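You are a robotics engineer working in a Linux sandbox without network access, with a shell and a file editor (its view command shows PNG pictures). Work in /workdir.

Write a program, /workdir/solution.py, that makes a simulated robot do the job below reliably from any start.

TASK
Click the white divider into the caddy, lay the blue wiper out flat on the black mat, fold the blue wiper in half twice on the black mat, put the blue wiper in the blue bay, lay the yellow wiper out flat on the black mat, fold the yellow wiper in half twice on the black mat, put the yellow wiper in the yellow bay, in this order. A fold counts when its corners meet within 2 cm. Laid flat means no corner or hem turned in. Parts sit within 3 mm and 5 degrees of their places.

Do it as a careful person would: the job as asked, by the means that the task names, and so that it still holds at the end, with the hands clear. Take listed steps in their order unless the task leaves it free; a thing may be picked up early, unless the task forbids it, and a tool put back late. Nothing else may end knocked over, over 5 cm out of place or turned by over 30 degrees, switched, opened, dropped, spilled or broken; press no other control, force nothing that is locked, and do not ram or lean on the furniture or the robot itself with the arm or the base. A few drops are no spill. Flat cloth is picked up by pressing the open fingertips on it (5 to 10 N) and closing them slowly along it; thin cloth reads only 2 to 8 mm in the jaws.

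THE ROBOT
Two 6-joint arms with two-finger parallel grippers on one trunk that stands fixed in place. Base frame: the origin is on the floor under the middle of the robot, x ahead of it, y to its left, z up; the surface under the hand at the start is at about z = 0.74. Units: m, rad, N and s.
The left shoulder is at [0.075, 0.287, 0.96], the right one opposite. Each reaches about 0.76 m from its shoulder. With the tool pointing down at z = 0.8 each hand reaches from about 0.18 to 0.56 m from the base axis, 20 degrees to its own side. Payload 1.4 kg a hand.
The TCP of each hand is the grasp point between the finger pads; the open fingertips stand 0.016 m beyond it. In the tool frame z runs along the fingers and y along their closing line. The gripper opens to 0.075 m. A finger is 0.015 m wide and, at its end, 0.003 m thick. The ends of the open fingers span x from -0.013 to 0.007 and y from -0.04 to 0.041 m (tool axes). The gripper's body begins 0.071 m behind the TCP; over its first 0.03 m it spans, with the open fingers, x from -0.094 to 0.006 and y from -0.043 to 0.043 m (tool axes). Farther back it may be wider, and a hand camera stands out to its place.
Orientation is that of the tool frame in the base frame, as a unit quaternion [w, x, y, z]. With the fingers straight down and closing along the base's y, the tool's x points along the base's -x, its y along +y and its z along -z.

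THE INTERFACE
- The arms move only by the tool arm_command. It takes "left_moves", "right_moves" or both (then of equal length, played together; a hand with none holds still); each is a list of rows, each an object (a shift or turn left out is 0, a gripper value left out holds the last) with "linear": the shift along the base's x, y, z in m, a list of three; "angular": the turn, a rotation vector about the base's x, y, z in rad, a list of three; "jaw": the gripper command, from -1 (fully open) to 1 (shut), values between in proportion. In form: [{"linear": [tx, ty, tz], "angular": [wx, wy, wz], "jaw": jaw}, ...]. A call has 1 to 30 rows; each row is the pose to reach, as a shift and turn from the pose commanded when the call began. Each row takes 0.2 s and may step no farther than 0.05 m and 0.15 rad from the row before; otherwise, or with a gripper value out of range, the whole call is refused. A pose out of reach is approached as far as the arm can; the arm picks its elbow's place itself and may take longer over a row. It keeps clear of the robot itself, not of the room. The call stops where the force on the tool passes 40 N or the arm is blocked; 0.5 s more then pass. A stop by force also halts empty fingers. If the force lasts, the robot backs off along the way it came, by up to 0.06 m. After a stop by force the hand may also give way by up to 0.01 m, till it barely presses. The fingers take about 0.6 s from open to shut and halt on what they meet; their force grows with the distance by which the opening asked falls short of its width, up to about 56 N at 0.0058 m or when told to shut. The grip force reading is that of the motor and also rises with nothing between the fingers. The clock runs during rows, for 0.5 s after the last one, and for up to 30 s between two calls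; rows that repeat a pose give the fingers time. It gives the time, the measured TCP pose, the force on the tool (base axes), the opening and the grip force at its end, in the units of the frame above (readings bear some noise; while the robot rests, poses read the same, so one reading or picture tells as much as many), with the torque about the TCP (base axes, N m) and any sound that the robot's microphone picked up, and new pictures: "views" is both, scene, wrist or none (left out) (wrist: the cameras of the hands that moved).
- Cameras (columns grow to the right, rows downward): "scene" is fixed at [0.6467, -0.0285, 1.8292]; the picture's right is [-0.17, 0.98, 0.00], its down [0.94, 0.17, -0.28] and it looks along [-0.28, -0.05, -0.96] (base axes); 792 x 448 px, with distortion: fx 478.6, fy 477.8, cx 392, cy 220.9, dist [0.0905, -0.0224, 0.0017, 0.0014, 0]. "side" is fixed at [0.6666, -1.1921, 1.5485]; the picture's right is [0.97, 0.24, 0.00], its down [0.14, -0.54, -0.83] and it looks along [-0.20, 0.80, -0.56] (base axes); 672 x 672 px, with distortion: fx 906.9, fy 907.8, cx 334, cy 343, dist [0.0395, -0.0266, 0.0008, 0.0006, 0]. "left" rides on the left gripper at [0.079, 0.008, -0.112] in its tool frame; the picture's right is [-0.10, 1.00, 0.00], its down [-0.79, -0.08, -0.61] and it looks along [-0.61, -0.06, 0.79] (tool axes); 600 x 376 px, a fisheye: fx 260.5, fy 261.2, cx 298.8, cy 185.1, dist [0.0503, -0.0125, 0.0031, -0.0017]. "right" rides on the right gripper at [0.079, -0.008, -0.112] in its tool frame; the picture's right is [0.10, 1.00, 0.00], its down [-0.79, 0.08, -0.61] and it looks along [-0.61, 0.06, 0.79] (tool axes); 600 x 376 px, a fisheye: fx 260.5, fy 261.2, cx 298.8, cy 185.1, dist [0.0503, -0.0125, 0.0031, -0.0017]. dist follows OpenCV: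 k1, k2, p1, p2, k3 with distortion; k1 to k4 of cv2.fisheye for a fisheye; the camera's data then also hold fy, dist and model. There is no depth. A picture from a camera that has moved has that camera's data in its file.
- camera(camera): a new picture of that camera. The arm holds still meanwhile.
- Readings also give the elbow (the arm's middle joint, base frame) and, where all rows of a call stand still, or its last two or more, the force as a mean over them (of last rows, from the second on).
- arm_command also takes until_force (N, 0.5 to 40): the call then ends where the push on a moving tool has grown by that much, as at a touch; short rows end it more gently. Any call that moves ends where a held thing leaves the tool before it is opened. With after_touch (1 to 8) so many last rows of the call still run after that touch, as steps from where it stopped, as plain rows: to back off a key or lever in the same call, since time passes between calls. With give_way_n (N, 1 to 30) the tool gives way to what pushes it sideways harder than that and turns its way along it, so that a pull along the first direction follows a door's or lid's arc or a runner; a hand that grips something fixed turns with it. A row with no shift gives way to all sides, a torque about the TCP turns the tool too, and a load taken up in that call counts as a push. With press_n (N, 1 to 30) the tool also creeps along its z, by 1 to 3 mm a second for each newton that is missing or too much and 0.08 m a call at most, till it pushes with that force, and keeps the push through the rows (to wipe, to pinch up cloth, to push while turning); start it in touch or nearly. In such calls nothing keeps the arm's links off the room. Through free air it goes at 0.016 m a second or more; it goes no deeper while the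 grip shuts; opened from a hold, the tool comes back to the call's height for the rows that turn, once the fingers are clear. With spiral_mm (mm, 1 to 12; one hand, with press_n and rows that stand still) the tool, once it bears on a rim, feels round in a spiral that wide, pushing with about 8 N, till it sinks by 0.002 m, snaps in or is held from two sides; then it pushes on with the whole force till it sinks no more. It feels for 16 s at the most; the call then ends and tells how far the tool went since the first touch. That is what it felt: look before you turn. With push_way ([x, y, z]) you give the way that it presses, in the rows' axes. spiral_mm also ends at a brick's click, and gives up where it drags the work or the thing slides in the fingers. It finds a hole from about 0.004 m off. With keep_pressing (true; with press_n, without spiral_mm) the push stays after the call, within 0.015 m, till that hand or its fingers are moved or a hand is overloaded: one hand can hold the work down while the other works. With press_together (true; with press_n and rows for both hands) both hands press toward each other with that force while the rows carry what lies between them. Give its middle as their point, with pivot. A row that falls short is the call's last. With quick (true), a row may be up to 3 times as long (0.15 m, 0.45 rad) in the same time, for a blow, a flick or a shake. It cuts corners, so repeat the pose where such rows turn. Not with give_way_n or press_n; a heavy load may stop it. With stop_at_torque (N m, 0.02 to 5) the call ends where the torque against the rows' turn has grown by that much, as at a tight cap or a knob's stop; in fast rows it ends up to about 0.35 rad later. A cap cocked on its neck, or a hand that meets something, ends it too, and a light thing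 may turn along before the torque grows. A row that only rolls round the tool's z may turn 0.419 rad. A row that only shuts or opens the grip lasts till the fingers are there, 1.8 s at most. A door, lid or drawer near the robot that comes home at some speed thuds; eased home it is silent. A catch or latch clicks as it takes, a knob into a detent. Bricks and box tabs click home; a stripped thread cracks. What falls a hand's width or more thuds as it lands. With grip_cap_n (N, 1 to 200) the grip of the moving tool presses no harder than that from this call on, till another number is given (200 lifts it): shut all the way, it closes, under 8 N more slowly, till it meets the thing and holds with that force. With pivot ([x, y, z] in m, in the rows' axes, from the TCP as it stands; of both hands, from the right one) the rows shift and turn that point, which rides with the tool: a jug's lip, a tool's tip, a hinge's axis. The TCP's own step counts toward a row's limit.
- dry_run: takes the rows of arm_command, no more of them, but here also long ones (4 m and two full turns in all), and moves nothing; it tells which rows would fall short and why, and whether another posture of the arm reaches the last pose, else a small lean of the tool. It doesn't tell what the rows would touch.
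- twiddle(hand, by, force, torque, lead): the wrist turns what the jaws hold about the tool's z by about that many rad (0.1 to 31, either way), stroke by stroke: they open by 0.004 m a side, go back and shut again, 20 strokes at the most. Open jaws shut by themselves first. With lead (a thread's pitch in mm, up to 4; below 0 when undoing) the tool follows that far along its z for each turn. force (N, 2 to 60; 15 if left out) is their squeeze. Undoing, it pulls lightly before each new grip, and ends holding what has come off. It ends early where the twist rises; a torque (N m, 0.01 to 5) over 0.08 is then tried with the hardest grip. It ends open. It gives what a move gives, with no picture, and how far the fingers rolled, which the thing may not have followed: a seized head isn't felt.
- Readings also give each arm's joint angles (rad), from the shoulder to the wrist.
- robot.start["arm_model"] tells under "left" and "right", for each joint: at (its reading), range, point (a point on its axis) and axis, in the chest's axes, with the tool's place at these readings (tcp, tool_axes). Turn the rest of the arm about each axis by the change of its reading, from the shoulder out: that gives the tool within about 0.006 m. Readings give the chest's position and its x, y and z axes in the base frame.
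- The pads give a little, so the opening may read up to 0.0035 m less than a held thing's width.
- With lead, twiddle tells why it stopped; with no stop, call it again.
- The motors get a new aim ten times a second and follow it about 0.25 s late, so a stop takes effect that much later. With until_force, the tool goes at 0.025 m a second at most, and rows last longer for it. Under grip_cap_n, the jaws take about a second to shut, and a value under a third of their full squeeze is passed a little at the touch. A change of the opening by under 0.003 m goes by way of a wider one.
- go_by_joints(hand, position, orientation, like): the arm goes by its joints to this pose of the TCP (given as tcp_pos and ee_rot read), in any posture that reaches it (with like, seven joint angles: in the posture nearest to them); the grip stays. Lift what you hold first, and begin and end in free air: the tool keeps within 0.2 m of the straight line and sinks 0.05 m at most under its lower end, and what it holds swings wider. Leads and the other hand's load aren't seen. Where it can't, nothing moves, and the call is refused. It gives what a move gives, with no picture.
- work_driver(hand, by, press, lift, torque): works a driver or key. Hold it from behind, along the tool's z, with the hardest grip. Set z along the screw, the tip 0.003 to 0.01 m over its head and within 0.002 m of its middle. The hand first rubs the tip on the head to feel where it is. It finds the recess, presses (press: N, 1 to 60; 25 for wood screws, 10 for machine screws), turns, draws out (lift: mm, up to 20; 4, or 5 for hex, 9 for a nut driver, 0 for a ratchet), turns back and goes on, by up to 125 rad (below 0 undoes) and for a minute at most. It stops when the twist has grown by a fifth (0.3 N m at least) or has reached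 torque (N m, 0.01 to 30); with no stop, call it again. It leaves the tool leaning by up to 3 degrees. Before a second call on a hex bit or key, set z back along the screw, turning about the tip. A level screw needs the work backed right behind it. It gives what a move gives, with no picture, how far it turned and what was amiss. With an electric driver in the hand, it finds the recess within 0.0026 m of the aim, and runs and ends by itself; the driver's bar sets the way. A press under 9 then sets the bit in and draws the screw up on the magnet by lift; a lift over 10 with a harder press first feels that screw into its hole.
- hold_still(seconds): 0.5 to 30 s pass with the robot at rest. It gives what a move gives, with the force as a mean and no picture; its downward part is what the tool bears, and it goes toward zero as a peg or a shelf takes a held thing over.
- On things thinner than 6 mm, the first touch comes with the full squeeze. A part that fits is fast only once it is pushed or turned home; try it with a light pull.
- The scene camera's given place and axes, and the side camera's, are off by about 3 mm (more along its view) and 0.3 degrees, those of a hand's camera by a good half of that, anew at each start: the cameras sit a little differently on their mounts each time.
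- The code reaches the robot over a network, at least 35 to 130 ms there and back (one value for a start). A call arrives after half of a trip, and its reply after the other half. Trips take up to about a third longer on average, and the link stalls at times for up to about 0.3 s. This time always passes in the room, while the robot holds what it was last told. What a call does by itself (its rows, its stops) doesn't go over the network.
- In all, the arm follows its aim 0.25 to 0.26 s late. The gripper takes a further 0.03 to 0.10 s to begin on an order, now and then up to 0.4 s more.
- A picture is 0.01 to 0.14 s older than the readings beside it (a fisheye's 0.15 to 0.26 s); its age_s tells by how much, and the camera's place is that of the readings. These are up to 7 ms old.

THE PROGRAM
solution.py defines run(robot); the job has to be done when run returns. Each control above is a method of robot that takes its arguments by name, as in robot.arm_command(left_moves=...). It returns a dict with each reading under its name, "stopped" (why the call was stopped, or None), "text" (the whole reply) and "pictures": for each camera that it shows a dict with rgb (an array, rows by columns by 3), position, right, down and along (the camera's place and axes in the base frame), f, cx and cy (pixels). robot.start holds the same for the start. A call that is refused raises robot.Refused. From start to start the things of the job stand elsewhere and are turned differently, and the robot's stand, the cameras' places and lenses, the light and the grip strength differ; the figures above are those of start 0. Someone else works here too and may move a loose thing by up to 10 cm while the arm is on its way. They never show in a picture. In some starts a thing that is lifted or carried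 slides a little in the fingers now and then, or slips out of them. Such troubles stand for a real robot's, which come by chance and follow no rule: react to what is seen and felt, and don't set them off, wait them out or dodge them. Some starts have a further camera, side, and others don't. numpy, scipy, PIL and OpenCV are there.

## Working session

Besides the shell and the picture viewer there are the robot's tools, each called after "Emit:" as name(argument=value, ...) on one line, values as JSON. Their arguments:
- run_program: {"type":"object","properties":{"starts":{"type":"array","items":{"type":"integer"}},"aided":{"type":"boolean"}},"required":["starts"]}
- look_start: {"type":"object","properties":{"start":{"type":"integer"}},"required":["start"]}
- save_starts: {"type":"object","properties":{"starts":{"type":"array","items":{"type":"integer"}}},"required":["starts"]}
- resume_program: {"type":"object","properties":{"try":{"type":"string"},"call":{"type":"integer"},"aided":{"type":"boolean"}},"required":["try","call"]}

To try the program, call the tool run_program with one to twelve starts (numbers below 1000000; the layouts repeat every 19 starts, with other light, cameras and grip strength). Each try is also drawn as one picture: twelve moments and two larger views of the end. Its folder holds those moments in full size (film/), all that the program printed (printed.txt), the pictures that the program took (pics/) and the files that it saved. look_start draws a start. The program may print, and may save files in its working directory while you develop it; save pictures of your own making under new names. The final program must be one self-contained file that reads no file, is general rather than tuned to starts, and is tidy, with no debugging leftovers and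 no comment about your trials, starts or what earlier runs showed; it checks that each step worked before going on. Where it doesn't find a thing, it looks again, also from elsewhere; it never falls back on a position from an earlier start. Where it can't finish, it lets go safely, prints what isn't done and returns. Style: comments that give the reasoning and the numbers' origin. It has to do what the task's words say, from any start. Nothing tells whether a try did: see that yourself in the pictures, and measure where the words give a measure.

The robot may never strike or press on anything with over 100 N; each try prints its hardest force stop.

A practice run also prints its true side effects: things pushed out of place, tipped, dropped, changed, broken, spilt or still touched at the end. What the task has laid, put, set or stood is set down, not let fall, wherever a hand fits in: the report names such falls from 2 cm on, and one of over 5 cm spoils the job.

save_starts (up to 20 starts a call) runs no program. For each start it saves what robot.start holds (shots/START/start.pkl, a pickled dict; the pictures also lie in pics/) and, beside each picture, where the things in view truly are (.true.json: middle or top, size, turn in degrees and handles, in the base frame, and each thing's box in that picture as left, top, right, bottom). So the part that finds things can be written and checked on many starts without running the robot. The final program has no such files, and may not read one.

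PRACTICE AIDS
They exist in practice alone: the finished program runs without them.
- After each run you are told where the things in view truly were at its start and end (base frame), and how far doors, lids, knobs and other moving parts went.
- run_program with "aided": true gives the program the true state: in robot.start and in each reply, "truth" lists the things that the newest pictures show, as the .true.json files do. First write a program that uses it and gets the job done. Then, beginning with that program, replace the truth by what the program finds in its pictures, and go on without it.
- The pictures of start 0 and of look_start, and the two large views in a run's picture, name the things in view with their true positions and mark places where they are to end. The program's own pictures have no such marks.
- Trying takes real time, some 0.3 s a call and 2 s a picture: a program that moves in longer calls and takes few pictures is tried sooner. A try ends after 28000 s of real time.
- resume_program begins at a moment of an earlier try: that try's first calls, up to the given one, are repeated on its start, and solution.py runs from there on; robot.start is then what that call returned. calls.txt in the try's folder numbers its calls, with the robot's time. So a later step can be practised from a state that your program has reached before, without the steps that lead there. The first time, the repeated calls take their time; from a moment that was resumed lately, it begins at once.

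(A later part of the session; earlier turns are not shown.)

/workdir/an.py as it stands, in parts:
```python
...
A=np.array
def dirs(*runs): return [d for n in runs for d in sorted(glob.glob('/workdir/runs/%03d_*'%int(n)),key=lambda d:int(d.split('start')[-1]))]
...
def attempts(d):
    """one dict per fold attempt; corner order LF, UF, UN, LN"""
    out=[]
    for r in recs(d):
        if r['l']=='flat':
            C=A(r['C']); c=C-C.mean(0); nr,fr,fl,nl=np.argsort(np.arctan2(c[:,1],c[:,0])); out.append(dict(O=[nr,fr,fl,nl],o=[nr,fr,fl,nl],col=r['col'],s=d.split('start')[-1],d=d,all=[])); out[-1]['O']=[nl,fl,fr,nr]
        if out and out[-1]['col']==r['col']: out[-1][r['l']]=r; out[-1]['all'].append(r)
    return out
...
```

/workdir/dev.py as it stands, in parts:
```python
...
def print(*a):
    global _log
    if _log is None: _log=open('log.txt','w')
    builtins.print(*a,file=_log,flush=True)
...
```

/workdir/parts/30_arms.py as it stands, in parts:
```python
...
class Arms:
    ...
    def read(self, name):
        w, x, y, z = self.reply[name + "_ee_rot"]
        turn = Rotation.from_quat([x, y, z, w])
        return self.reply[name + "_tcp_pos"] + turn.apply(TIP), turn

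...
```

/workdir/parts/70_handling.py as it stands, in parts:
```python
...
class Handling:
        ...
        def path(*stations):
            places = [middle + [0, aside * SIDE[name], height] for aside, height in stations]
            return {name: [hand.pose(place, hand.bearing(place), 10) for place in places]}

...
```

Emit:
run_program(starts=[208,209,210,211,212,213,214,215,216,217,218,219], aided=true)

```text
start 208: the program ran to its end; ended at 589 s after 192 calls; force stops 0; side effects: none; picture: runs/279_start208/film.png
truly, at the start (base frame, m): white divider middle [0.493, -0.229, 0.771], turned 6.0 degrees; blue wiper middle [0.366, 0.348, 0.76], its own corners [[0.303, 0.423, 0.741], [0.339, 0.343, 0.741], [0.39, 0.238, 0.741], [0.406, 0.426, 0.742]], 29% lying open; black mat top [0.52, 0.01, 0.743], turned -90.0 degrees; blue bay top [0.406, -0.36, 0.744], turned -90.0 degrees; yellow wiper middle [0.626, 0.246, 0.76], its own corners [[0.622, 0.319, 0.741], [0.69, 0.246, 0.743], [0.684, 0.135, 0.746], [0.54, 0.278, 0.741]], 32% lying open; yellow bay top [0.594, -0.36, 0.744], turned -90.0 degrees; wiper caddy middle [0.5, -0.36, 0.758], turned -90.0 degrees
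truly, at the end (base frame, m): white divider middle [0.5, -0.36, 0.775], turned -90.0 degrees; blue wiper middle [0.412, -0.368, 0.748], its own corners [[0.477, -0.301, 0.745], [0.474, -0.298, 0.754], [0.472, -0.291, 0.754], [0.474, -0.297, 0.746]], 26% lying open; black mat top [0.52, 0.01, 0.743], turned -90.0 degrees; blue bay top [0.406, -0.36, 0.744], turned -90.0 degrees; yellow wiper middle [0.604, -0.36, 0.749], its own corners [[0.672, -0.303, 0.745], [0.672, -0.298, 0.748], [0.679, -0.295, 0.756], [0.675, -0.306, 0.77]], 26% lying open; yellow bay top [0.594, -0.36, 0.744], turned -90.0 degrees; wiper caddy middle [0.5, -0.36, 0.758], turned -90.0 degrees
EXC

start 209: the program ran to its end; ended at 585 s after 183 calls; force stops 0; side effects: none; picture: runs/279_start209/film.png
truly, at the start (base frame, m): white divider middle [0.473, -0.329, 0.771], turned -3.0 degrees; blue wiper middle [0.311, 0.233, 0.759], its own corners [[0.251, 0.325, 0.741], [0.273, 0.221, 0.741], [0.31, 0.146, 0.741], [0.39, 0.306, 0.743]], 31% lying open; black mat top [0.47, -0.09, 0.743], turned -90.0 degrees; blue bay top [0.356, -0.46, 0.744], turned -90.0 degrees; yellow wiper middle [0.608, 0.206, 0.757], its own corners [[0.574, 0.253, 0.741], [0.655, 0.202, 0.741], [0.692, 0.13, 0.741], [0.486, 0.208, 0.741]], 33% lying open; yellow bay top [0.544, -0.46, 0.744], turned -90.0 degrees; wiper caddy middle [0.45, -0.46, 0.758], turned -90.0 degrees
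truly, at the end (base frame, m): white divider middle [0.45, -0.46, 0.775], turned -90.0 degrees; blue wiper middle [0.361, -0.465, 0.749], its own corners [[0.424, -0.389, 0.747], [0.441, -0.422, 0.745], [0.417, -0.403, 0.762], [0.421, -0.403, 0.746]], 29% lying open; black mat top [0.47, -0.09, 0.743], turned -90.0 degrees; blue bay top [0.356, -0.46, 0.744], turned -90.0 degrees; yellow wiper middle [0.395, -0.062, 0.744], its own corners [[0.253, 0.082, 0.744], [0.53, 0.07, 0.747], [0.534, -0.206, 0.744], [0.252, -0.203, 0.751]], 100% lying open; yellow bay top [0.544, -0.46, 0.744], turned -90.0 degrees; wiper caddy middle [0.45, -0.46, 0.758], turned -90.0 degrees
EXC

start 210: the program ran to its end; ended at 545 s after 173 calls; force stops 0; side effects: none; picture: runs/279_start210/film.png
truly, at the start (base frame, m): white divider middle [0.438, -0.227, 0.771], turned 1.0 degrees; blue wiper middle [0.395, 0.321, 0.76], its own corners [[0.341, 0.409, 0.741], [0.361, 0.308, 0.741], [0.394, 0.225, 0.741], [0.461, 0.392, 0.743]], 31% lying open; black mat top [0.52, 0.01, 0.743], turned -90.0 degrees; blue bay top [0.406, -0.36, 0.744], turned -90.0 degrees; yellow wiper middle [0.654, 0.312, 0.756], its own corners [[0.636, 0.361, 0.741], [0.703, 0.306, 0.741], [0.707, 0.198, 0.75], [0.52, 0.35, 0.741]], 36% lying open; yellow bay top [0.594, -0.36, 0.744], turned -90.0 degrees
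truly, at the end (base frame, m): white divider middle [0.5, -0.36, 0.775], turned -90.0 degrees; blue wiper middle [0.398, -0.355, 0.748], its own corners [[0.455, -0.28, 0.745], [0.449, -0.277, 0.754], [0.445, -0.271, 0.758], [0.455, -0.279, 0.747]], 26% lying open; black mat top [0.52, 0.01, 0.743], turned -90.0 degrees; blue bay top [0.406, -0.36, 0.744], turned -90.0 degrees; yellow wiper middle [0.454, 0.065, 0.747], its own corners [[0.471, 0.16, 0.745], [0.481, 0.155, 0.748], [0.484, 0.154, 0.755], [0.484, 0.154, 0.745]], 26% lying open; yellow bay top [0.594, -0.36, 0.744], turned -90.0 degrees; wiper caddy middle [0.5, -0.36, 0.758], turned -90.0 degrees
EXC

start 211: the program ran to its end; ended at 507 s after 163 calls; force stops 0; side effects: none; picture: runs/279_start211/film.png
truly, at the start (base frame, m): white divider middle [0.424, -0.333, 0.771], turned 2.0 degrees; blue wiper middle [0.321, 0.248, 0.762], its own corners [[0.276, 0.338, 0.741], [0.282, 0.236, 0.741], [0.331, 0.142, 0.741], [0.39, 0.315, 0.743]], 30% lying open; black mat top [0.47, -0.09, 0.743], turned -90.0 degrees; blue bay top [0.356, -0.46, 0.744], turned -90.0 degrees; yellow wiper middle [0.576, 0.195, 0.758], its own corners [[0.566, 0.26, 0.741], [0.625, 0.181, 0.741], [0.621, 0.081, 0.744], [0.458, 0.233, 0.741]], 33% lying open; yellow bay top [0.544, -0.46, 0.744], turned -90.0 degrees; wiper caddy middle [0.45, -0.46, 0.758], turned -90.0 degrees
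truly, at the end (base frame, m): white divider middle [0.45, -0.46, 0.775], turned -90.0 degrees; blue wiper middle [0.347, -0.46, 0.749], its own corners [[0.405, -0.385, 0.745], [0.4, -0.389, 0.754], [0.398, -0.377, 0.755], [0.405, -0.385, 0.747]], 26% lying open; black mat top [0.47, -0.09, 0.743], turned -90.0 degrees; blue bay top [0.356, -0.46, 0.744], turned -90.0 degrees; yellow wiper middle [0.559, -0.464, 0.749], its own corners [[0.626, -0.395, 0.749], [0.633, -0.413, 0.756], [0.633, -0.405, 0.758], [0.634, -0.413, 0.745]], 25% lying open; yellow bay top [0.544, -0.46, 0.744], turned -90.0 degrees; wiper caddy middle [0.45, -0.46, 0.758], turned -90.0 degrees; folded blue t-shirt middle [0.452, 0.801, 0.769], turned -89.0 degrees; folded blue t-shirt middle [0.46, 0.792, 0.749], turned -91.0 degrees

start 212: the program ran to its end; ended at 571 s after 179 calls; force stops 0; side effects: none; picture: runs/279_start212/film.png
truly, at the start (base frame, m): white divider middle [0.37, -0.37, 0.771], turned 0.0 degrees; blue wiper middle [0.247, 0.204, 0.76], its own corners [[0.194, 0.272, 0.741], [0.202, 0.175, 0.741], [0.285, 0.087, 0.741], [0.32, 0.271, 0.743]], 30% lying open; black mat top [0.42, -0.14, 0.743], turned -90.0 degrees; blue bay top [0.306, -0.51, 0.744], turned -90.0 degrees; yellow wiper middle [0.544, 0.17, 0.757], its own corners [[0.505, 0.233, 0.741], [0.6, 0.185, 0.741], [0.614, 0.068, 0.748], [0.411, 0.177, 0.741]], 36% lying open; yellow bay top [0.494, -0.51, 0.744], turned -90.0 degrees; wiper caddy middle [0.4, -0.51, 0.758], turned -90.0 degrees
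truly, at the end (base frame, m): white divider middle [0.4, -0.51, 0.775], turned -90.0 degrees; blue wiper middle [0.315, -0.516, 0.749], its own corners [[0.382, -0.442, 0.745], [0.397, -0.472, 0.745], [0.372, -0.448, 0.754], [0.383, -0.451, 0.748]], 27% lying open; black mat top [0.42, -0.14, 0.743], turned -90.0 degrees; blue bay top [0.306, -0.51, 0.744], turned -90.0 degrees; yellow wiper middle [0.503, -0.512, 0.749], its own corners [[0.567, -0.439, 0.745], [0.571, -0.441, 0.746], [0.584, -0.465, 0.752], [0.584, -0.474, 0.751]], 28% lying open; yellow bay top [0.494, -0.51, 0.744], turned -90.0 degrees; wiper caddy middle [0.4, -0.51, 0.758], turned -90.0 degrees; folded blue t-shirt middle [0.402, 0.751, 0.769], turned -89.0 degrees; folded blue t-shirt middle [0.41, 0.742, 0.749], turned -91.0 degrees
EXC

start 213: the program ran to its end; ended at 572 s after 173 calls; force stops 0; side effects: none; picture: runs/279_start213/film.png
truly, at the start (base frame, m): white divider middle [0.428, -0.382, 0.771], turned -3.0 degrees; blue wiper middle [0.319, 0.212, 0.76], its own corners [[0.259, 0.302, 0.741], [0.279, 0.21, 0.741], [0.308, 0.121, 0.741], [0.396, 0.278, 0.743]], 29% lying open; black mat top [0.47, -0.14, 0.743], turned -90.0 degrees; blue bay top [0.356, -0.51, 0.744], turned -90.0 degrees; yellow wiper middle [0.588, 0.162, 0.758], its own corners [[0.612, 0.222, 0.743], [0.636, 0.136, 0.741], [0.6, 0.046, 0.745], [0.488, 0.24, 0.741]], 32% lying open; yellow bay top [0.544, -0.51, 0.744], turned -90.0 degrees; wiper caddy middle [0.45, -0.51, 0.758], turned -90.0 degrees
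truly, at the end (base frame, m): white divider middle [0.45, -0.51, 0.775], turned -90.0 degrees; blue wiper middle [0.362, -0.518, 0.749], its own corners [[0.408, -0.431, 0.747], [0.447, -0.472, 0.745], [0.417, -0.444, 0.753], [0.427, -0.449, 0.745]], 28% lying open; black mat top [0.47, -0.14, 0.743], turned -90.0 degrees; blue bay top [0.356, -0.51, 0.744], turned -90.0 degrees; yellow wiper middle [0.555, -0.512, 0.749], its own corners [[0.634, -0.456, 0.75], [0.634, -0.464, 0.752], [0.605, -0.428, 0.751], [0.626, -0.449, 0.745]], 27% lying open; yellow bay top [0.544, -0.51, 0.744], turned -90.0 degrees; wiper caddy middle [0.45, -0.51, 0.758], turned -90.0 degrees; folded blue t-shirt middle [0.452, 0.751, 0.769], turned -89.0 degrees; folded blue t-shirt middle [0.46, 0.742, 0.749], turned -91.0 degrees
EXC

start 214: the program ran to its end; ended at 587 s after 194 calls; force stops 1, the hardest at 40 N; side effects: none; picture: runs/279_start214/film.png
truly, at the start (base frame, m): white divider middle [0.347, -0.28, 0.771], turned 1.0 degrees; blue wiper middle [0.259, 0.297, 0.759], its own corners [[0.196, 0.389, 0.741], [0.236, 0.291, 0.741], [0.297, 0.195, 0.741], [0.31, 0.388, 0.743]], 31% lying open; black mat top [0.42, -0.04, 0.743], turned -90.0 degrees; blue bay top [0.306, -0.41, 0.744], turned -90.0 degrees; yellow wiper middle [0.544, 0.201, 0.758], its own corners [[0.528, 0.255, 0.746], [0.593, 0.209, 0.741], [0.62, 0.108, 0.745], [0.427, 0.216, 0.741]], 33% lying open; yellow bay top [0.494, -0.41, 0.744], turned -90.0 degrees; wiper caddy middle [0.4, -0.41, 0.758], turned -90.0 degrees
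truly, at the end (base frame, m): white divider middle [0.4, -0.41, 0.775], turned -90.0 degrees; blue wiper middle [0.306, -0.414, 0.748], its own corners [[0.365, -0.346, 0.747], [0.362, -0.34, 0.754], [0.365, -0.339, 0.756], [0.365, -0.341, 0.759]], 26% lying open; black mat top [0.42, -0.04, 0.743], turned -90.0 degrees; blue bay top [0.306, -0.41, 0.744], turned -90.0 degrees; yellow wiper middle [0.425, 0.047, 0.748], its own corners [[0.476, 0.126, 0.744], [0.496, 0.104, 0.745], [0.499, 0.112, 0.749], [0.489, 0.115, 0.746]], 27% lying open; yellow bay top [0.494, -0.41, 0.744], turned -90.0 degrees; folded blue t-shirt middle [0.402, 0.851, 0.769], turned -89.0 degrees; folded blue t-shirt middle [0.41, 0.842, 0.749], turned -91.0 degrees
EXC

start 215: the program ran to its end; ended at 562 s after 184 calls; force stops 0; side effects: none; picture: runs/279_start215/film.png
truly, at the start (base frame, m): white divider middle [0.374, -0.18, 0.771], turned 0.0 degrees; blue wiper middle [0.258, 0.406, 0.758], its own corners [[0.194, 0.498, 0.741], [0.236, 0.398, 0.741], [0.264, 0.302, 0.741], [0.332, 0.482, 0.743]], 32% lying open; black mat top [0.42, 0.06, 0.743], turned -90.0 degrees; blue bay top [0.306, -0.31, 0.744], turned -90.0 degrees; yellow wiper middle [0.522, 0.423, 0.757], its own corners [[0.493, 0.494, 0.741], [0.582, 0.436, 0.741], [0.597, 0.344, 0.741], [0.404, 0.427, 0.741]], 34% lying open; yellow bay top [0.494, -0.31, 0.744], turned -90.0 degrees; wiper caddy middle [0.4, -0.31, 0.758], turned -90.0 degrees
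truly, at the end (base frame, m): white divider middle [0.4, -0.31, 0.775], turned -90.0 degrees; blue wiper middle [0.309, -0.306, 0.749], its own corners [[0.353, -0.223, 0.753], [0.374, -0.245, 0.755], [0.381, -0.245, 0.754], [0.371, -0.239, 0.758]], 27% lying open; black mat top [0.42, 0.06, 0.743], turned -90.0 degrees; blue bay top [0.306, -0.31, 0.744], turned -90.0 degrees; yellow wiper middle [0.421, 0.106, 0.748], its own corners [[0.487, 0.174, 0.746], [0.484, 0.172, 0.756], [0.494, 0.173, 0.755], [0.485, 0.169, 0.744]], 26% lying open; yellow bay top [0.494, -0.31, 0.744], turned -90.0 degrees
EXC

start 216: the program ran to its end; ended at 547 s after 176 calls; force stops 0; side effects: none; picture: runs/279_start216/film.png
truly, at the start (base frame, m): white divider middle [0.396, -0.275, 0.771], turned 0.0 degrees; blue wiper middle [0.325, 0.29, 0.763], its own corners [[0.246, 0.356, 0.741], [0.298, 0.286, 0.741], [0.316, 0.213, 0.741], [0.419, 0.348, 0.744]], 26% lying open; black mat top [0.47, -0.04, 0.743], turned -90.0 degrees; blue bay top [0.356, -0.41, 0.744], turned -90.0 degrees; yellow wiper middle [0.635, 0.287, 0.757], its own corners [[0.626, 0.358, 0.741], [0.681, 0.268, 0.741], [0.664, 0.173, 0.745], [0.512, 0.341, 0.741]], 35% lying open; yellow bay top [0.544, -0.41, 0.744], turned -90.0 degrees; wiper caddy middle [0.45, -0.41, 0.758], turned -90.0 degrees
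truly, at the end (base frame, m): white divider middle [0.45, -0.41, 0.775], turned -90.0 degrees; blue wiper middle [0.357, -0.409, 0.748], its own corners [[0.425, -0.341, 0.745], [0.425, -0.343, 0.751], [0.408, -0.333, 0.76], [0.423, -0.34, 0.746]], 26% lying open; black mat top [0.47, -0.04, 0.743], turned -90.0 degrees; blue bay top [0.356, -0.41, 0.744], turned -90.0 degrees; yellow wiper middle [0.55, -0.42, 0.748], its own corners [[0.598, -0.335, 0.749], [0.627, -0.362, 0.745], [0.625, -0.363, 0.749], [0.619, -0.357, 0.745]], 28% lying open; yellow bay top [0.544, -0.41, 0.744], turned -90.0 degrees; wiper caddy middle [0.45, -0.41, 0.758], turned -90.0 degrees
EXC

start 217: the program ran to its end; ended at 415 s after 117 calls; force stops 23, the hardest at 57 N; side effects: none; picture: runs/279_start217/film.png
truly, at the start (base frame, m): white divider middle [0.345, -0.264, 0.771], turned 7.0 degrees; blue wiper middle [0.308, 0.305, 0.761], its own corners [[0.249, 0.395, 0.741], [0.286, 0.303, 0.741], [0.305, 0.217, 0.741], [0.375, 0.382, 0.743]], 28% lying open; black mat top [0.47, -0.04, 0.743], turned -90.0 degrees; blue bay top [0.356, -0.41, 0.744], turned -90.0 degrees; yellow wiper middle [0.604, 0.276, 0.757], its own corners [[0.594, 0.358, 0.741], [0.662, 0.286, 0.741], [0.656, 0.169, 0.743], [0.496, 0.314, 0.741]], 33% lying open; yellow bay top [0.544, -0.41, 0.744], turned -90.0 degrees; wiper caddy middle [0.45, -0.41, 0.758], turned -90.0 degrees
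truly, at the end (base frame, m): white divider middle [0.45, -0.41, 0.775], turned -90.0 degrees; blue wiper middle [0.308, 0.303, 0.76], its own corners [[0.246, 0.394, 0.741], [0.286, 0.303, 0.741], [0.316, 0.222, 0.741], [0.375, 0.382, 0.743]], 29% lying open; black mat top [0.47, -0.04, 0.743], turned -90.0 degrees; blue bay top [0.356, -0.41, 0.744], turned -90.0 degrees; yellow wiper middle [0.604, 0.276, 0.757], its own corners [[0.594, 0.358, 0.741], [0.662, 0.286, 0.741], [0.656, 0.169, 0.743], [0.496, 0.314, 0.741]], 33% lying open; yellow bay top [0.544, -0.41, 0.744], turned -90.0 degrees; wiper caddy middle [0.45, -0.41, 0.758], turned -90.0 degrees

start 218: the program ran to its end; ended at 570 s after 180 calls; force stops 0; side effects: none; picture: runs/279_start218/film.png
truly, at the start (base frame, m): white divider middle [0.377, -0.279, 0.771], turned -4.0 degrees; blue wiper middle [0.295, 0.271, 0.76], its own corners [[0.241, 0.359, 0.741], [0.261, 0.258, 0.741], [0.294, 0.175, 0.741], [0.361, 0.342, 0.743]], 31% lying open; black mat top [0.42, -0.04, 0.743], turned -90.0 degrees; blue bay top [0.306, -0.41, 0.744], turned -90.0 degrees; yellow wiper middle [0.573, 0.25, 0.757], its own corners [[0.564, 0.323, 0.741], [0.629, 0.239, 0.741], [0.614, 0.137, 0.744], [0.459, 0.299, 0.741]], 35% lying open; yellow bay top [0.494, -0.41, 0.744], turned -90.0 degrees; wiper caddy middle [0.4, -0.41, 0.758], turned -90.0 degrees
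truly, at the end (base frame, m): white divider middle [0.4, -0.41, 0.775], turned -90.0 degrees; blue wiper middle [0.31, -0.409, 0.748], its own corners [[0.376, -0.348, 0.745], [0.378, -0.347, 0.75], [0.379, -0.34, 0.748], [0.377, -0.342, 0.747]], 27% lying open; black mat top [0.42, -0.04, 0.743], turned -90.0 degrees; blue bay top [0.306, -0.41, 0.744], turned -90.0 degrees; yellow wiper middle [0.507, -0.413, 0.749], its own corners [[0.553, -0.333, 0.752], [0.579, -0.354, 0.753], [0.581, -0.347, 0.753], [0.576, -0.353, 0.745]], 27% lying open; yellow bay top [0.494, -0.41, 0.744], turned -90.0 degrees; wiper caddy middle [0.4, -0.41, 0.758], turned -90.0 degrees; folded blue t-shirt middle [0.402, 0.851, 0.769], turned -89.0 degrees; folded blue t-shirt middle [0.41, 0.842, 0.749], turned -91.0 degrees
EXC

start 219: the program ran to its end; ended at 526 s after 167 calls; force stops 0; side effects: none; picture: runs/279_start219/film.png
truly, at the start (base frame, m): white divider middle [0.292, -0.375, 0.771], turned -179.0 degrees; blue wiper middle [0.279, 0.178, 0.761], its own corners [[0.22, 0.261, 0.741], [0.244, 0.174, 0.741], [0.274, 0.081, 0.741], [0.348, 0.257, 0.743]], 31% lying open; black mat top [0.42, -0.14, 0.743], turned -90.0 degrees; blue bay top [0.306, -0.51, 0.744], turned -90.0 degrees; yellow wiper middle [0.552, 0.156, 0.757], its own corners [[0.547, 0.228, 0.741], [0.605, 0.148, 0.741], [0.592, 0.043, 0.744], [0.429, 0.215, 0.741]], 36% lying open; yellow bay top [0.494, -0.51, 0.744], turned -90.0 degrees; wiper caddy middle [0.4, -0.51, 0.758], turned -90.0 degrees
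truly, at the end (base frame, m): white divider middle [0.4, -0.51, 0.775], turned 90.0 degrees; blue wiper middle [0.305, -0.511, 0.749], its own corners [[0.347, -0.43, 0.745], [0.381, -0.456, 0.747], [0.362, -0.429, 0.745], [0.382, -0.453, 0.745]], 27% lying open; black mat top [0.42, -0.14, 0.743], turned -90.0 degrees; blue bay top [0.306, -0.51, 0.744], turned -90.0 degrees; yellow wiper middle [0.507, -0.514, 0.749], its own corners [[0.559, -0.431, 0.752], [0.584, -0.468, 0.747], [0.584, -0.463, 0.757], [0.58, -0.457, 0.75]], 27% lying open; yellow bay top [0.494, -0.51, 0.744], turned -90.0 degrees; wiper caddy middle [0.4, -0.51, 0.758], turned -90.0 degrees; folded blue t-shirt middle [0.402, 0.751, 0.769], turned -89.0 degrees; folded blue t-shirt middle [0.41, 0.742, 0.749], turned -91.0 degrees
EXC
```

```bash
cd /workdir; python3 an.py cone+notes+flats 279; grep -h "pinch/stay\|/tighten" runs/279*/log.txt | sed 's/ t[0-9].*(+[0-9.]*)//; s/| [lr] \[[^]]*\] F\[[^]]*\]//g; s/^#[0-9]* .*\/\(pinch\|tighten\)\/stay/\1/; s/gap //g' | tr '\n' ';' | sed 's/pinch//g; s/  */ /g'
```

```text
08:19:53
start shear | fold1 top-bottom x,y(along swing): lying, held | end P1 P2 P3 rel P4: x (y) (z) = spread flat top | stowed
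0 208b@56   7 r| -4   4, 10   8| -1  -5  -2 (  3  14   5) (  7   9   0) =17 15 21 @72| 14
0 210b@52   5 r|  0   2,  4   5| -3  -7   1 (  1  15   1) (  4   8   2) =18 17 21 @68| 19
0 211y@124 21 r|-14  14, -2  16| -5  -4 -15 ( 10  -5  14) ( 13  13   6) =23 22 22 @141| 21
0 212b@63  10 r| -1  -9,-25 -12| 16  -9   0 (-24  -3  -8) (  0  10   2) =34 33 22 @79| 36  36
0 213y@136 11 r|-16   7,  1  10|  4   4 -30 ( -5 -13  19) (  4   4   1) =47 47 23 @152|
0 214b@107  8 r| -3  -5,  4   9|  2   1  -1 (  3   7   8) (  7   5   3) = 9  8 16 @123| 13
0 215y@169 17 r|  5   2,  3   9
0 216b@59  10 r| -3   1, -7   0|  1 -13  -2 ( -1  17   3) (  4  12   1) =25 23 28 @75| 24
0 218b@70  11 r|  2   6, 13   1|  6   2   1 ( -4  11   8) (  3   4   2) =16 16 23 @86|  9
0 219y@130 13 r|-14  16,  1  12|  3   3 -28 ( -4 -11  27) (  7  -4  -3) =49 49 27 @146|
1 208y@155  5 r| -1  -2,  5   7| 11   8   0 ( -4  11   5) ( 17   8   2) =21 15 18 @171|
1 209b@88  -1 r| -3 -16,-20 -13| 15  -8  -5 (-29 -12 -13) (  0  18   2) =34 33 36 @104| 37
1 210y@117  7 r| -7  10,  3  12| -2  -3 -10 (  7   1  10) (  9   3   0) =14 14 20 @133| 14  15
1 211b@52   2 r|  2  -3,  1   3|  7   2   3 (  0  11  -1) (  7   5   1) =13 12 23 @68| 15
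1 212y@142  8 r| 14  -5,  1  -4| 22  24   4 (-28 -18   2) (  2   1   0) =36 36 22 @158|
1 213b@49   9 r| 21 -22,-31 -17| 40  10  20 (-39 -10 -18) (  0   7   0) =56 56 25 @66| 57
1 214y@179 17 r| -9  10,  1  12
1 215b@95  19 r| -8  13,  3  16| -4  -2 -22 ( 14   3  25) (  2   0  -6) =34 33 29 @112| 36
1 216y@139  9 r|-12  15,  3   8|  1   2 -25 (  2  -2  23) (  0   0   1) =37 37 20 @155|
1 218y@142 13 r|-15  21, -1  15|  4   2 -22 ( 10  -1  23) (  6   8   0) =35 34 21 @159|
1 219b@51  15 r| 30 -26,-21 -21| 25   6  30 (-24   2 -24) (  3   0   2) =38 38 32 @67| 38  43
208 done 2 sees [6, 8] Folding: its corners do not meet
209 done 1 sees [10, 7] Folding: its corners do not meet
210 done 2 sees [5, 4] Putting yellow : it is not in fingers x2
211 done 2 sees [5, 5] Folding: its corners do not meet
212 done 2 sees [7, 5] Folding: its corners do not meet x2
213 done 2 sees [5, 7] Folding: its corners do not meet x2
214 done 1 sees [11, 5] Laying blue : it is not in fingers x3
215 done 1 sees [9, 5] Laying blue : it is not in fingers x3; Folding: its corners do not meet
216 done 2 sees [6, 6] Folding: its corners do not meet x2; Laying yellow : it is not in fingers
217 done 0 sees [24, 0] Laying blue : it is not in fingers; Laying blue : a hand was blocked x23; Giving up: it does not lie flat
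218 done 2 sees [7, 5] Laying blue : it is not in fingers; Folding: its corners do not meet
219 done 2 sees [5, 5] Folding: its corners do not meet x2
208: (27)T(48)H(k9 b18 w5 s-16)30(k4 b19 w3 s-8)20(k7 b18 w5 s15)21(k5 b19 w7 s8) // (30)T(57)H(69)H(k12 b53 w6 s-2)H(k19 b20 w7 s-9)30(k7 b24 w5 s-4)20(k11 b22 w5 s20)21(k5 b24 w5 s14) // 
209: (30)T(32)H(80)H(k15 b31 w6 s0)21(k4 b28 w4 s-4)30(k3 b27 w4 s-4)21(k3 b28 w5 s-5)30(k2 b28 w4 s-7)21(k3 b29 w5 s-6)20(k4 b29 w5 s12) // (31)T(62)H(79)H(80)H(k12 b27 w6 s2)30(k4 b28 w4 s-3)21(k5 b30 w4 s-1)30
210: (30)T(41)H(k5 b15 w5 s-11)30(k2 b17 w3 s-8)20(k1 b15 w3 s6) // (34)T(57)H(k12 b15 w6 s16)21(k2 b16 w2 s7) // 
211: (29)T(41)H(k16 b15 w7 s-7)30(k4 b15 w5 s-8)20(k4 b16 w3 s4) // (31)T(67)H(k7 b22 w3 s10)21(k1 b20 w2 s4)20(k6 b22 w5 s17) // 
212: (30)T(45)H(k4 b33 w2 s-14)30(k-1 b33 w3 s-12)21(k4 b26 w5 s-10)21(k1 b17 w3 s-9)20(k4 b16 w5 s12) // (34)T(63)H(k12 b17 w9 s-11)21(k4 b17 w4 s-7)20(k2 b18 w3 s13) // 
213: (29)T(44)H(k8 b17 w6 s-2)30(k1 b17 w3 s-6)20(k6 b16 w4 s10) // (30)H(34)S(36)S(34)H(k19 b19 w9 s-2)30(k5 b18 w3 s-4)20(k6 b17 w3 s9) // 
214: (30)T!(32)T!(31)T!(31)T(32)H(83)H(k67 b26 w21 s-4)21(k41 b32 w22 s-25)H(k11 b20 w7 s-8)21(k-1 b19 w2 s-2)20(k0 b19 w8 s13) // (32)T(38)H(k4 b17 w3 s9)21(k-1 b19 w2 s4)20(k5 b19 w5 s17) // 
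215: (30)T!(29)T!(30)T!(29)T(53)H(80)H(k4 b26 w3 s1)21(k1 b22 w3 s0)20(k2 b22 w5 s17) // (34)T(67)H(k10 b25 w7 s6)21(k3 b19 w3 s5)20(k4 b20 w5 s12) // 
216: (25)T(38)H(k10 b20 w7 s-16)30(k4 b18 w3 s-6)20(k3 b18 w2 s-5)20(k2 b20 w5 s11) // (33)T!(32)T(58)H(k34 b21 w12 s15)21(k8 b21 w4 s2)20(k7 b17 w4 s11) // 
217: (27)T!(28)T!(28)T!(28)T!(28)T!(28)T!(28)T!(28)T!(28)T!(28)T!(28)T!(28)T!(28)T!(28)T!(28)T!(28)T!(28)T!(28)T!(28)T!(28)T!(28)T!(28)T!(28)T!(28)T!
218: (30)T(43)H!(47)H(81)H(k4 b20 w4 s-3)21(k2 b19 w3 s-3)20(k6 b18 w3 s14) // (32)T(66)H(k13 b21 w8 s10)21(k4 b18 w2 s5)20(k5 b18 w3 s11) // 
219: (30)T(44)H(k7 b18 w16 s-8)30(k0 b18 w3 s-5)20(k6 b18 w6 s15) // (36)T(57)H(k21 b20 w8 s-3)21(k4 b19 w3 s5)20(k4 b22 w5 s19) // 
 1.8 g59 2.0 g59;tighten 1.4 g59;tighten 1.8 g56; 2.0 g59 2.0 g59; 2.1 g47 2.4 g48; 2.2 g57 2.1 g57;tighten 3.6 g8; 1.9 g46 1.9 g57; 2.2 g45 2.1 g44; 4.9 g6 1.9 g55;tighten 2.9 g21; 2.2 g51 2.1 g51; 2.4 g51 2.3 g40; 3.0 g11 2.3 g43;tighten 2.5 g40;tighten 3.4 g18; 2.2 g58 1.9 g58;tighten 0.1 g38;tighten 1.8 g29;tighten 1.8 g55;tighten 1.5 g50; 1.9 g55 2.0 g56;tighten 3.5 g1; 2.3 g52 2.0 g45;tighten 2.9 g22 2.6 g18;tighten 2.0 g56; 2.4 g48 2.6 g56;tighten 2.1 g7; 2.2 g56 2.0 g56;tighten 1.8 g52; 1.9 g59 2.2 g58;tighten 2.6 g40; 2.5 g43 2.1 g51; 2.2 g34 2.5 g53;tighten 2.0 g54; 5.1 g6 8.3 g8;tighten 2.0 g53 2.3 g8; 2.1 g36 1.9 g57;tighten 2.4 g57; 2.0 g57 2.2 g57;
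```

```bash
cd /workdir; cat > tmp/pin2.py <<'E'
import sys; sys.path.insert(0,'/workdir')
from an import *
rows=[]
for d in dirs(*sys.argv[1:]):
    T=open(d+'/log.txt').read(); seen=set()
    for a in attempts(d):
        if 'fold1' not in a or 'hung1' not in a or a['col'] in seen: continue
        seen.add(a['col']); V=re.search('VARIANT '+a['col']+' (.)',T)[1]; C=A(a['flat']['C'])[a['o']]
        o='%s.%s %s%s odd@%d sh%3d ang%3d'%(d.split('/')[-1][:3],V,a['s'],a['col'][0],1-a['o'][0]%2,a['flat']['shear']*1e3 if 'shear' in a['flat'] else (norm(np.diff(A(a['flat']['Q'])[[0,2]],axis=0))-norm(np.diff(A(a['flat']['Q'])[[1,3]],axis=0)))*707,a['flat']['angle'])
        m=re.search(r'^#%d .*'%(a['pinching_l']['call']+1),T,re.M)[0]; g=re.findall(r'gap ([\d.]+) g(\d+)',m)
        for k,(h,(n,f)) in enumerate((('l',(3,2)),('r',(0,1)))):
            r=a['pinching_'+h]; C=A(r['C'])[a['o']]; F=A(a['fold1']['C'])[a['o']]; H=A(a['hung1']['C'])[a['o']]; e=C[f]-C[n]; e/=norm(e); t=A(r['tip'])-(C[n]+C[f])/2
            o+=' | %s off%3d in%3d len%4d g%s/%-2s hung%4d dy%4d dx%4d f1%4d'%(h,t@e*1e3,abs(np.cross(e,t)[2])*1e3,norm(C[f]-C[n])*1e3,*g[k],(H[n]-H[f])[2]*1e3,(H[f]-H[n])[1]*1e3,(H[f]-H[n])[0]*1e3,(F[f]-F[n])[0]*1e3)
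        rows.append(o+' top %d'%(a['fold1']['top']*1e3-743))
print('\n'.join(sorted(rows)))
E
python3 tmp/pin2.py 278 279
```

```text
278.0 198b odd@0 sh 13 ang  0 | l off  1 in 16 len 275 g2.0/59 hung -10 dy  -2 dx  26 f1  -5 | r off  0 in 15 len 269 g2.2/59 hung  -8 dy   0 dx   2 f1  -1 top 21
278.0 200b odd@0 sh  5 ang  0 | l off  1 in 15 len 276 g1.9/57 hung -13 dy  -6 dx  27 f1  -5 | r off  0 in 16 len 285 g3.5/7  hung -15 dy  -8 dx   8 f1 -18 top 16
278.0 202b odd@0 sh  5 ang  0 | l off  3 in 15 len 275 g1.9/56 hung -13 dy   4 dx  17 f1   2 | r off  1 in 16 len 280 g2.2/56 hung  -4 dy   2 dx   0 f1   1 top 19
278.0 203y odd@1 sh 19 ang  0 | l off  1 in 18 len 281 g2.1/59 hung  -2 dy   9 dx   8 f1   2 | r off  2 in 15 len 275 g2.3/58 hung  -9 dy   4 dx   4 f1   1 top 18
278.0 204b odd@0 sh 11 ang  0 | l off  0 in 15 len 281 g2.2/53 hung -13 dy   9 dx  10 f1  -3 | r off  1 in 16 len 278 g1.9/53 hung   0 dy  -3 dx   3 f1   7 top 21
278.0 206b odd@0 sh 10 ang  0 | l off -1 in 14 len 282 g2.1/59 hung -15 dy  -6 dx   0 f1  -5 | r off  0 in 15 len 278 g2.2/59 hung  -5 dy  -2 dx  -1 f1  -3 top 21
278.0 207y odd@0 sh  8 ang  1 | l off -2 in 16 len 278 g2.3/52 hung -16 dy   2 dx  18 f1   1 | r off -1 in 14 len 272 g2.1/52 hung  -1 dy  -4 dx  23 f1   4 top 21
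278.1 195b odd@0 sh  4 ang  1 | l off  0 in 16 len 282 g2.7/8  hung -15 dy   5 dx  16 f1  -7 | r off -1 in 15 len 277 g2.4/13 hung  -7 dy   4 dx   2 f1   2 top 18
278.1 197b odd@0 sh 14 ang -1 | l off  2 in 14 len 280 g2.3/26 hung -11 dy -10 dx  15 f1  -2 | r off  4 in 18 len 277 g2.2/14 hung -32 dy -12 dx -14 f1 -23 top 15
278.1 198y odd@0 sh 18 ang  0 | l off  1 in 14 len 272 g2.0/13 hung   9 dy -26 dx  21 f1  19 | r off  1 in 15 len 269 g2.7/11 hung -14 dy -17 dx   7 f1 -12 top 20
278.1 201b odd@0 sh 13 ang  0 | l off  0 in 16 len 277 g2.2/28 hung  -9 dy  -3 dx  22 f1  -8 | r off  0 in 18 len 276 g2.7/7  hung  -9 dy -11 dx   5 f1  -4 top 15
278.1 202y odd@0 sh 13 ang  0 | l off -1 in 18 len 278 g2.5/23 hung  -4 dy  -9 dx  30 f1   0 | r off  1 in 16 len 282 g2.1/21 hung -14 dy  -8 dx   8 f1  -9 top 16
278.1 203b odd@0 sh 10 ang  0 | l off -1 in 16 len 281 g2.5/12 hung  -6 dy -12 dx  18 f1  -1 | r off  2 in 16 len 279 g2.0/22 hung -30 dy -20 dx -16 f1 -31 top 16
278.1 204y odd@0 sh 16 ang 19 | l off  0 in 16 len 281 g2.0/53 hung  -9 dy  10 dx   2 f1  -1 | r off  0 in 17 len 277 g2.0/53 hung   0 dy   1 dx   9 f1   4 top 19
278.1 205b odd@0 sh 12 ang -1 | l off  0 in 16 len 283 g2.7/9  hung  -7 dy  -1 dx   8 f1   0 | r off  2 in 15 len 278 g3.1/7  hung -11 dy  -4 dx   9 f1  -3 top 18
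278.1 206y odd@0 sh 12 ang  1 | l off  0 in 16 len 267 g2.6/8  hung   8 dy -33 dx  73 f1  17 | r off  1 in 15 len 278 g2.5/15 hung  -8 dy -18 dx   3 f1 -10 top 21
278.1 207b odd@0 sh  8 ang  1 | l off -1 in 16 len 280 g1.8/52 hung -13 dy   0 dx  19 f1  -2 | r off  0 in 16 len 280 g2.1/52 hung -22 dy -10 dx -12 f1 -16 top 16
279.0 208b odd@0 sh  8 ang  0 | l off  0 in 16 len 278 g1.8/59 hung -16 dy   7 dx  13 f1  -4 | r off  1 in 15 len 280 g2.0/59 hung   0 dy   1 dx   5 f1  10 top 23
279.0 210b odd@0 sh  5 ang  0 | l off -2 in 14 len 286 g2.2/57 hung  -9 dy   0 dx  25 f1   0 | r off  0 in 16 len 282 g2.1/57 hung  -2 dy  -3 dx   0 f1   4 top 23
279.0 211y odd@1 sh 16 ang  0 | l off -4 in 20 len 276 g4.9/6  hung  -2 dy   8 dx  14 f1 -14 | r off  0 in 14 len 272 g1.9/55 hung  -9 dy  11 dx   4 f1  -2 top 23
279.0 212b odd@0 sh 12 ang -4 | l off  0 in 16 len 281 g2.2/51 hung -11 dy   6 dx  31 f1  -1 | r off  4 in 14 len 276 g2.1/51 hung -26 dy -17 dx   6 f1 -24 top 15
279.0 213y odd@1 sh  8 ang  1 | l off  0 in 15 len 283 g2.2/58 hung  -6 dy   8 dx  11 f1 -16 | r off  1 in 15 len 278 g1.9/58 hung -10 dy   2 dx   5 f1   1 top 19
279.0 214b odd@0 sh 12 ang  0 | l off  8 in 15 len 279 g1.9/55 hung  -5 dy  -5 dx  21 f1  -3 | r off  1 in 15 len 279 g2.0/56 hung  -3 dy  12 dx   1 f1   4 top 25
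279.0 215y odd@1 sh 12 ang  0 | l off -3 in 19 len 280 g2.2/56 hung   8 dy   4 dx  15 f1   5 | r off  0 in 14 len 277 g2.0/56 hung  -4 dy   7 dx   9 f1   3 top 22
279.0 216b odd@0 sh 10 ang  0 | l off -1 in 17 len 282 g1.9/59 hung -12 dy   9 dx  18 f1  -3 | r off  2 in 15 len 279 g2.2/58 hung -14 dy -13 dx  -9 f1  -7 top 25
279.0 218b odd@0 sh 14 ang -2 | l off  0 in 17 len 279 g2.2/34 hung  -3 dy   8 dx   5 f1   2 | r off  2 in 15 len 277 g2.5/53 hung   1 dy  -1 dx   4 f1  13 top 20
279.0 219y odd@1 sh 18 ang  2 | l off  0 in 18 len 279 g2.0/57 hung   0 dy  10 dx  13 f1 -14 | r off  0 in 14 len 278 g2.2/57 hung  -5 dy   6 dx  39 f1   1 top 18
279.1 208y odd@0 sh 14 ang  1 | l off  3 in 18 len 280 g2.0/59 hung -10 dy  -3 dx  34 f1  -1 | r off  0 in 16 len 280 g2.0/59 hung  -1 dy  -1 dx  27 f1   5 top 23
279.1 209b odd@0 sh 12 ang -2 | l off  1 in 17 len 273 g2.1/47 hung  -9 dy -15 dx   8 f1  -3 | r off  0 in 14 len 273 g2.4/48 hung -25 dy -10 dx   3 f1 -20 top 20
279.1 210y odd@1 sh  7 ang -1 | l off -3 in 15 len 285 g1.9/46 hung  -4 dy   7 dx   0 f1  -7 | r off -1 in 13 len 284 g1.9/57 hung  -5 dy   6 dx  30 f1   3 top 23
279.1 211b odd@0 sh  3 ang  0 | l off  0 in 17 len 283 g2.2/45 hung -12 dy   5 dx  18 f1   2 | r off  2 in 15 len 279 g2.1/44 hung  -4 dy   0 dx   5 f1   1 top 22
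279.1 212y odd@0 sh 13 ang -2 | l off -2 in 19 len 282 g2.4/51 hung  -1 dy  -5 dx  33 f1  14 | r off -1 in 16 len 281 g2.3/40 hung   2 dy  -4 dx   3 f1   1 top 19
279.1 213b odd@0 sh 10 ang  2 | l off -3 in 15 len 280 g3.0/11 hung   9 dy  -3 dx  41 f1  20 | r off  3 in 14 len 281 g2.3/43 hung -31 dy -16 dx  -6 f1 -30 top 17
279.1 214y odd@1 sh 15 ang -1 | l off  0 in 17 len 280 g2.3/52 hung   0 dy   7 dx   2 f1  -9 | r off -1 in 13 len 279 g2.0/45 hung  -2 dy  14 dx  20 f1   1 top 18
279.1 215b odd@1 sh 17 ang  2 | l off  0 in 15 len 282 g2.4/48 hung -17 dy  18 dx   2 f1  -7 | r off  0 in 16 len 276 g2.6/56 hung  -2 dy  14 dx   6 f1   3 top 19
279.1 216y odd@1 sh 10 ang  0 | l off  0 in 15 len 283 g2.5/43 hung  -2 dy   8 dx   3 f1 -11 | r off  0 in 17 len 278 g2.1/51 hung  -2 dy   7 dx  17 f1   3 top 23
279.1 218y odd@1 sh 10 ang  1 | l off  1 in 17 len 283 g5.1/6  hung  -2 dy  12 dx   5 f1 -15 | r off  0 in 14 len 279 g8.3/8  hung  -4 dy   9 dx  11 f1  -1 top 19
279.1 219b odd@0 sh 15 ang  1 | l off -4 in 17 len 281 g2.1/36 hung  24 dy -24 dx  36 f1  30 | r off  2 in 13 len 277 g1.9/57 hung -28 dy -23 dx  -1 f1 -21 top 17
```

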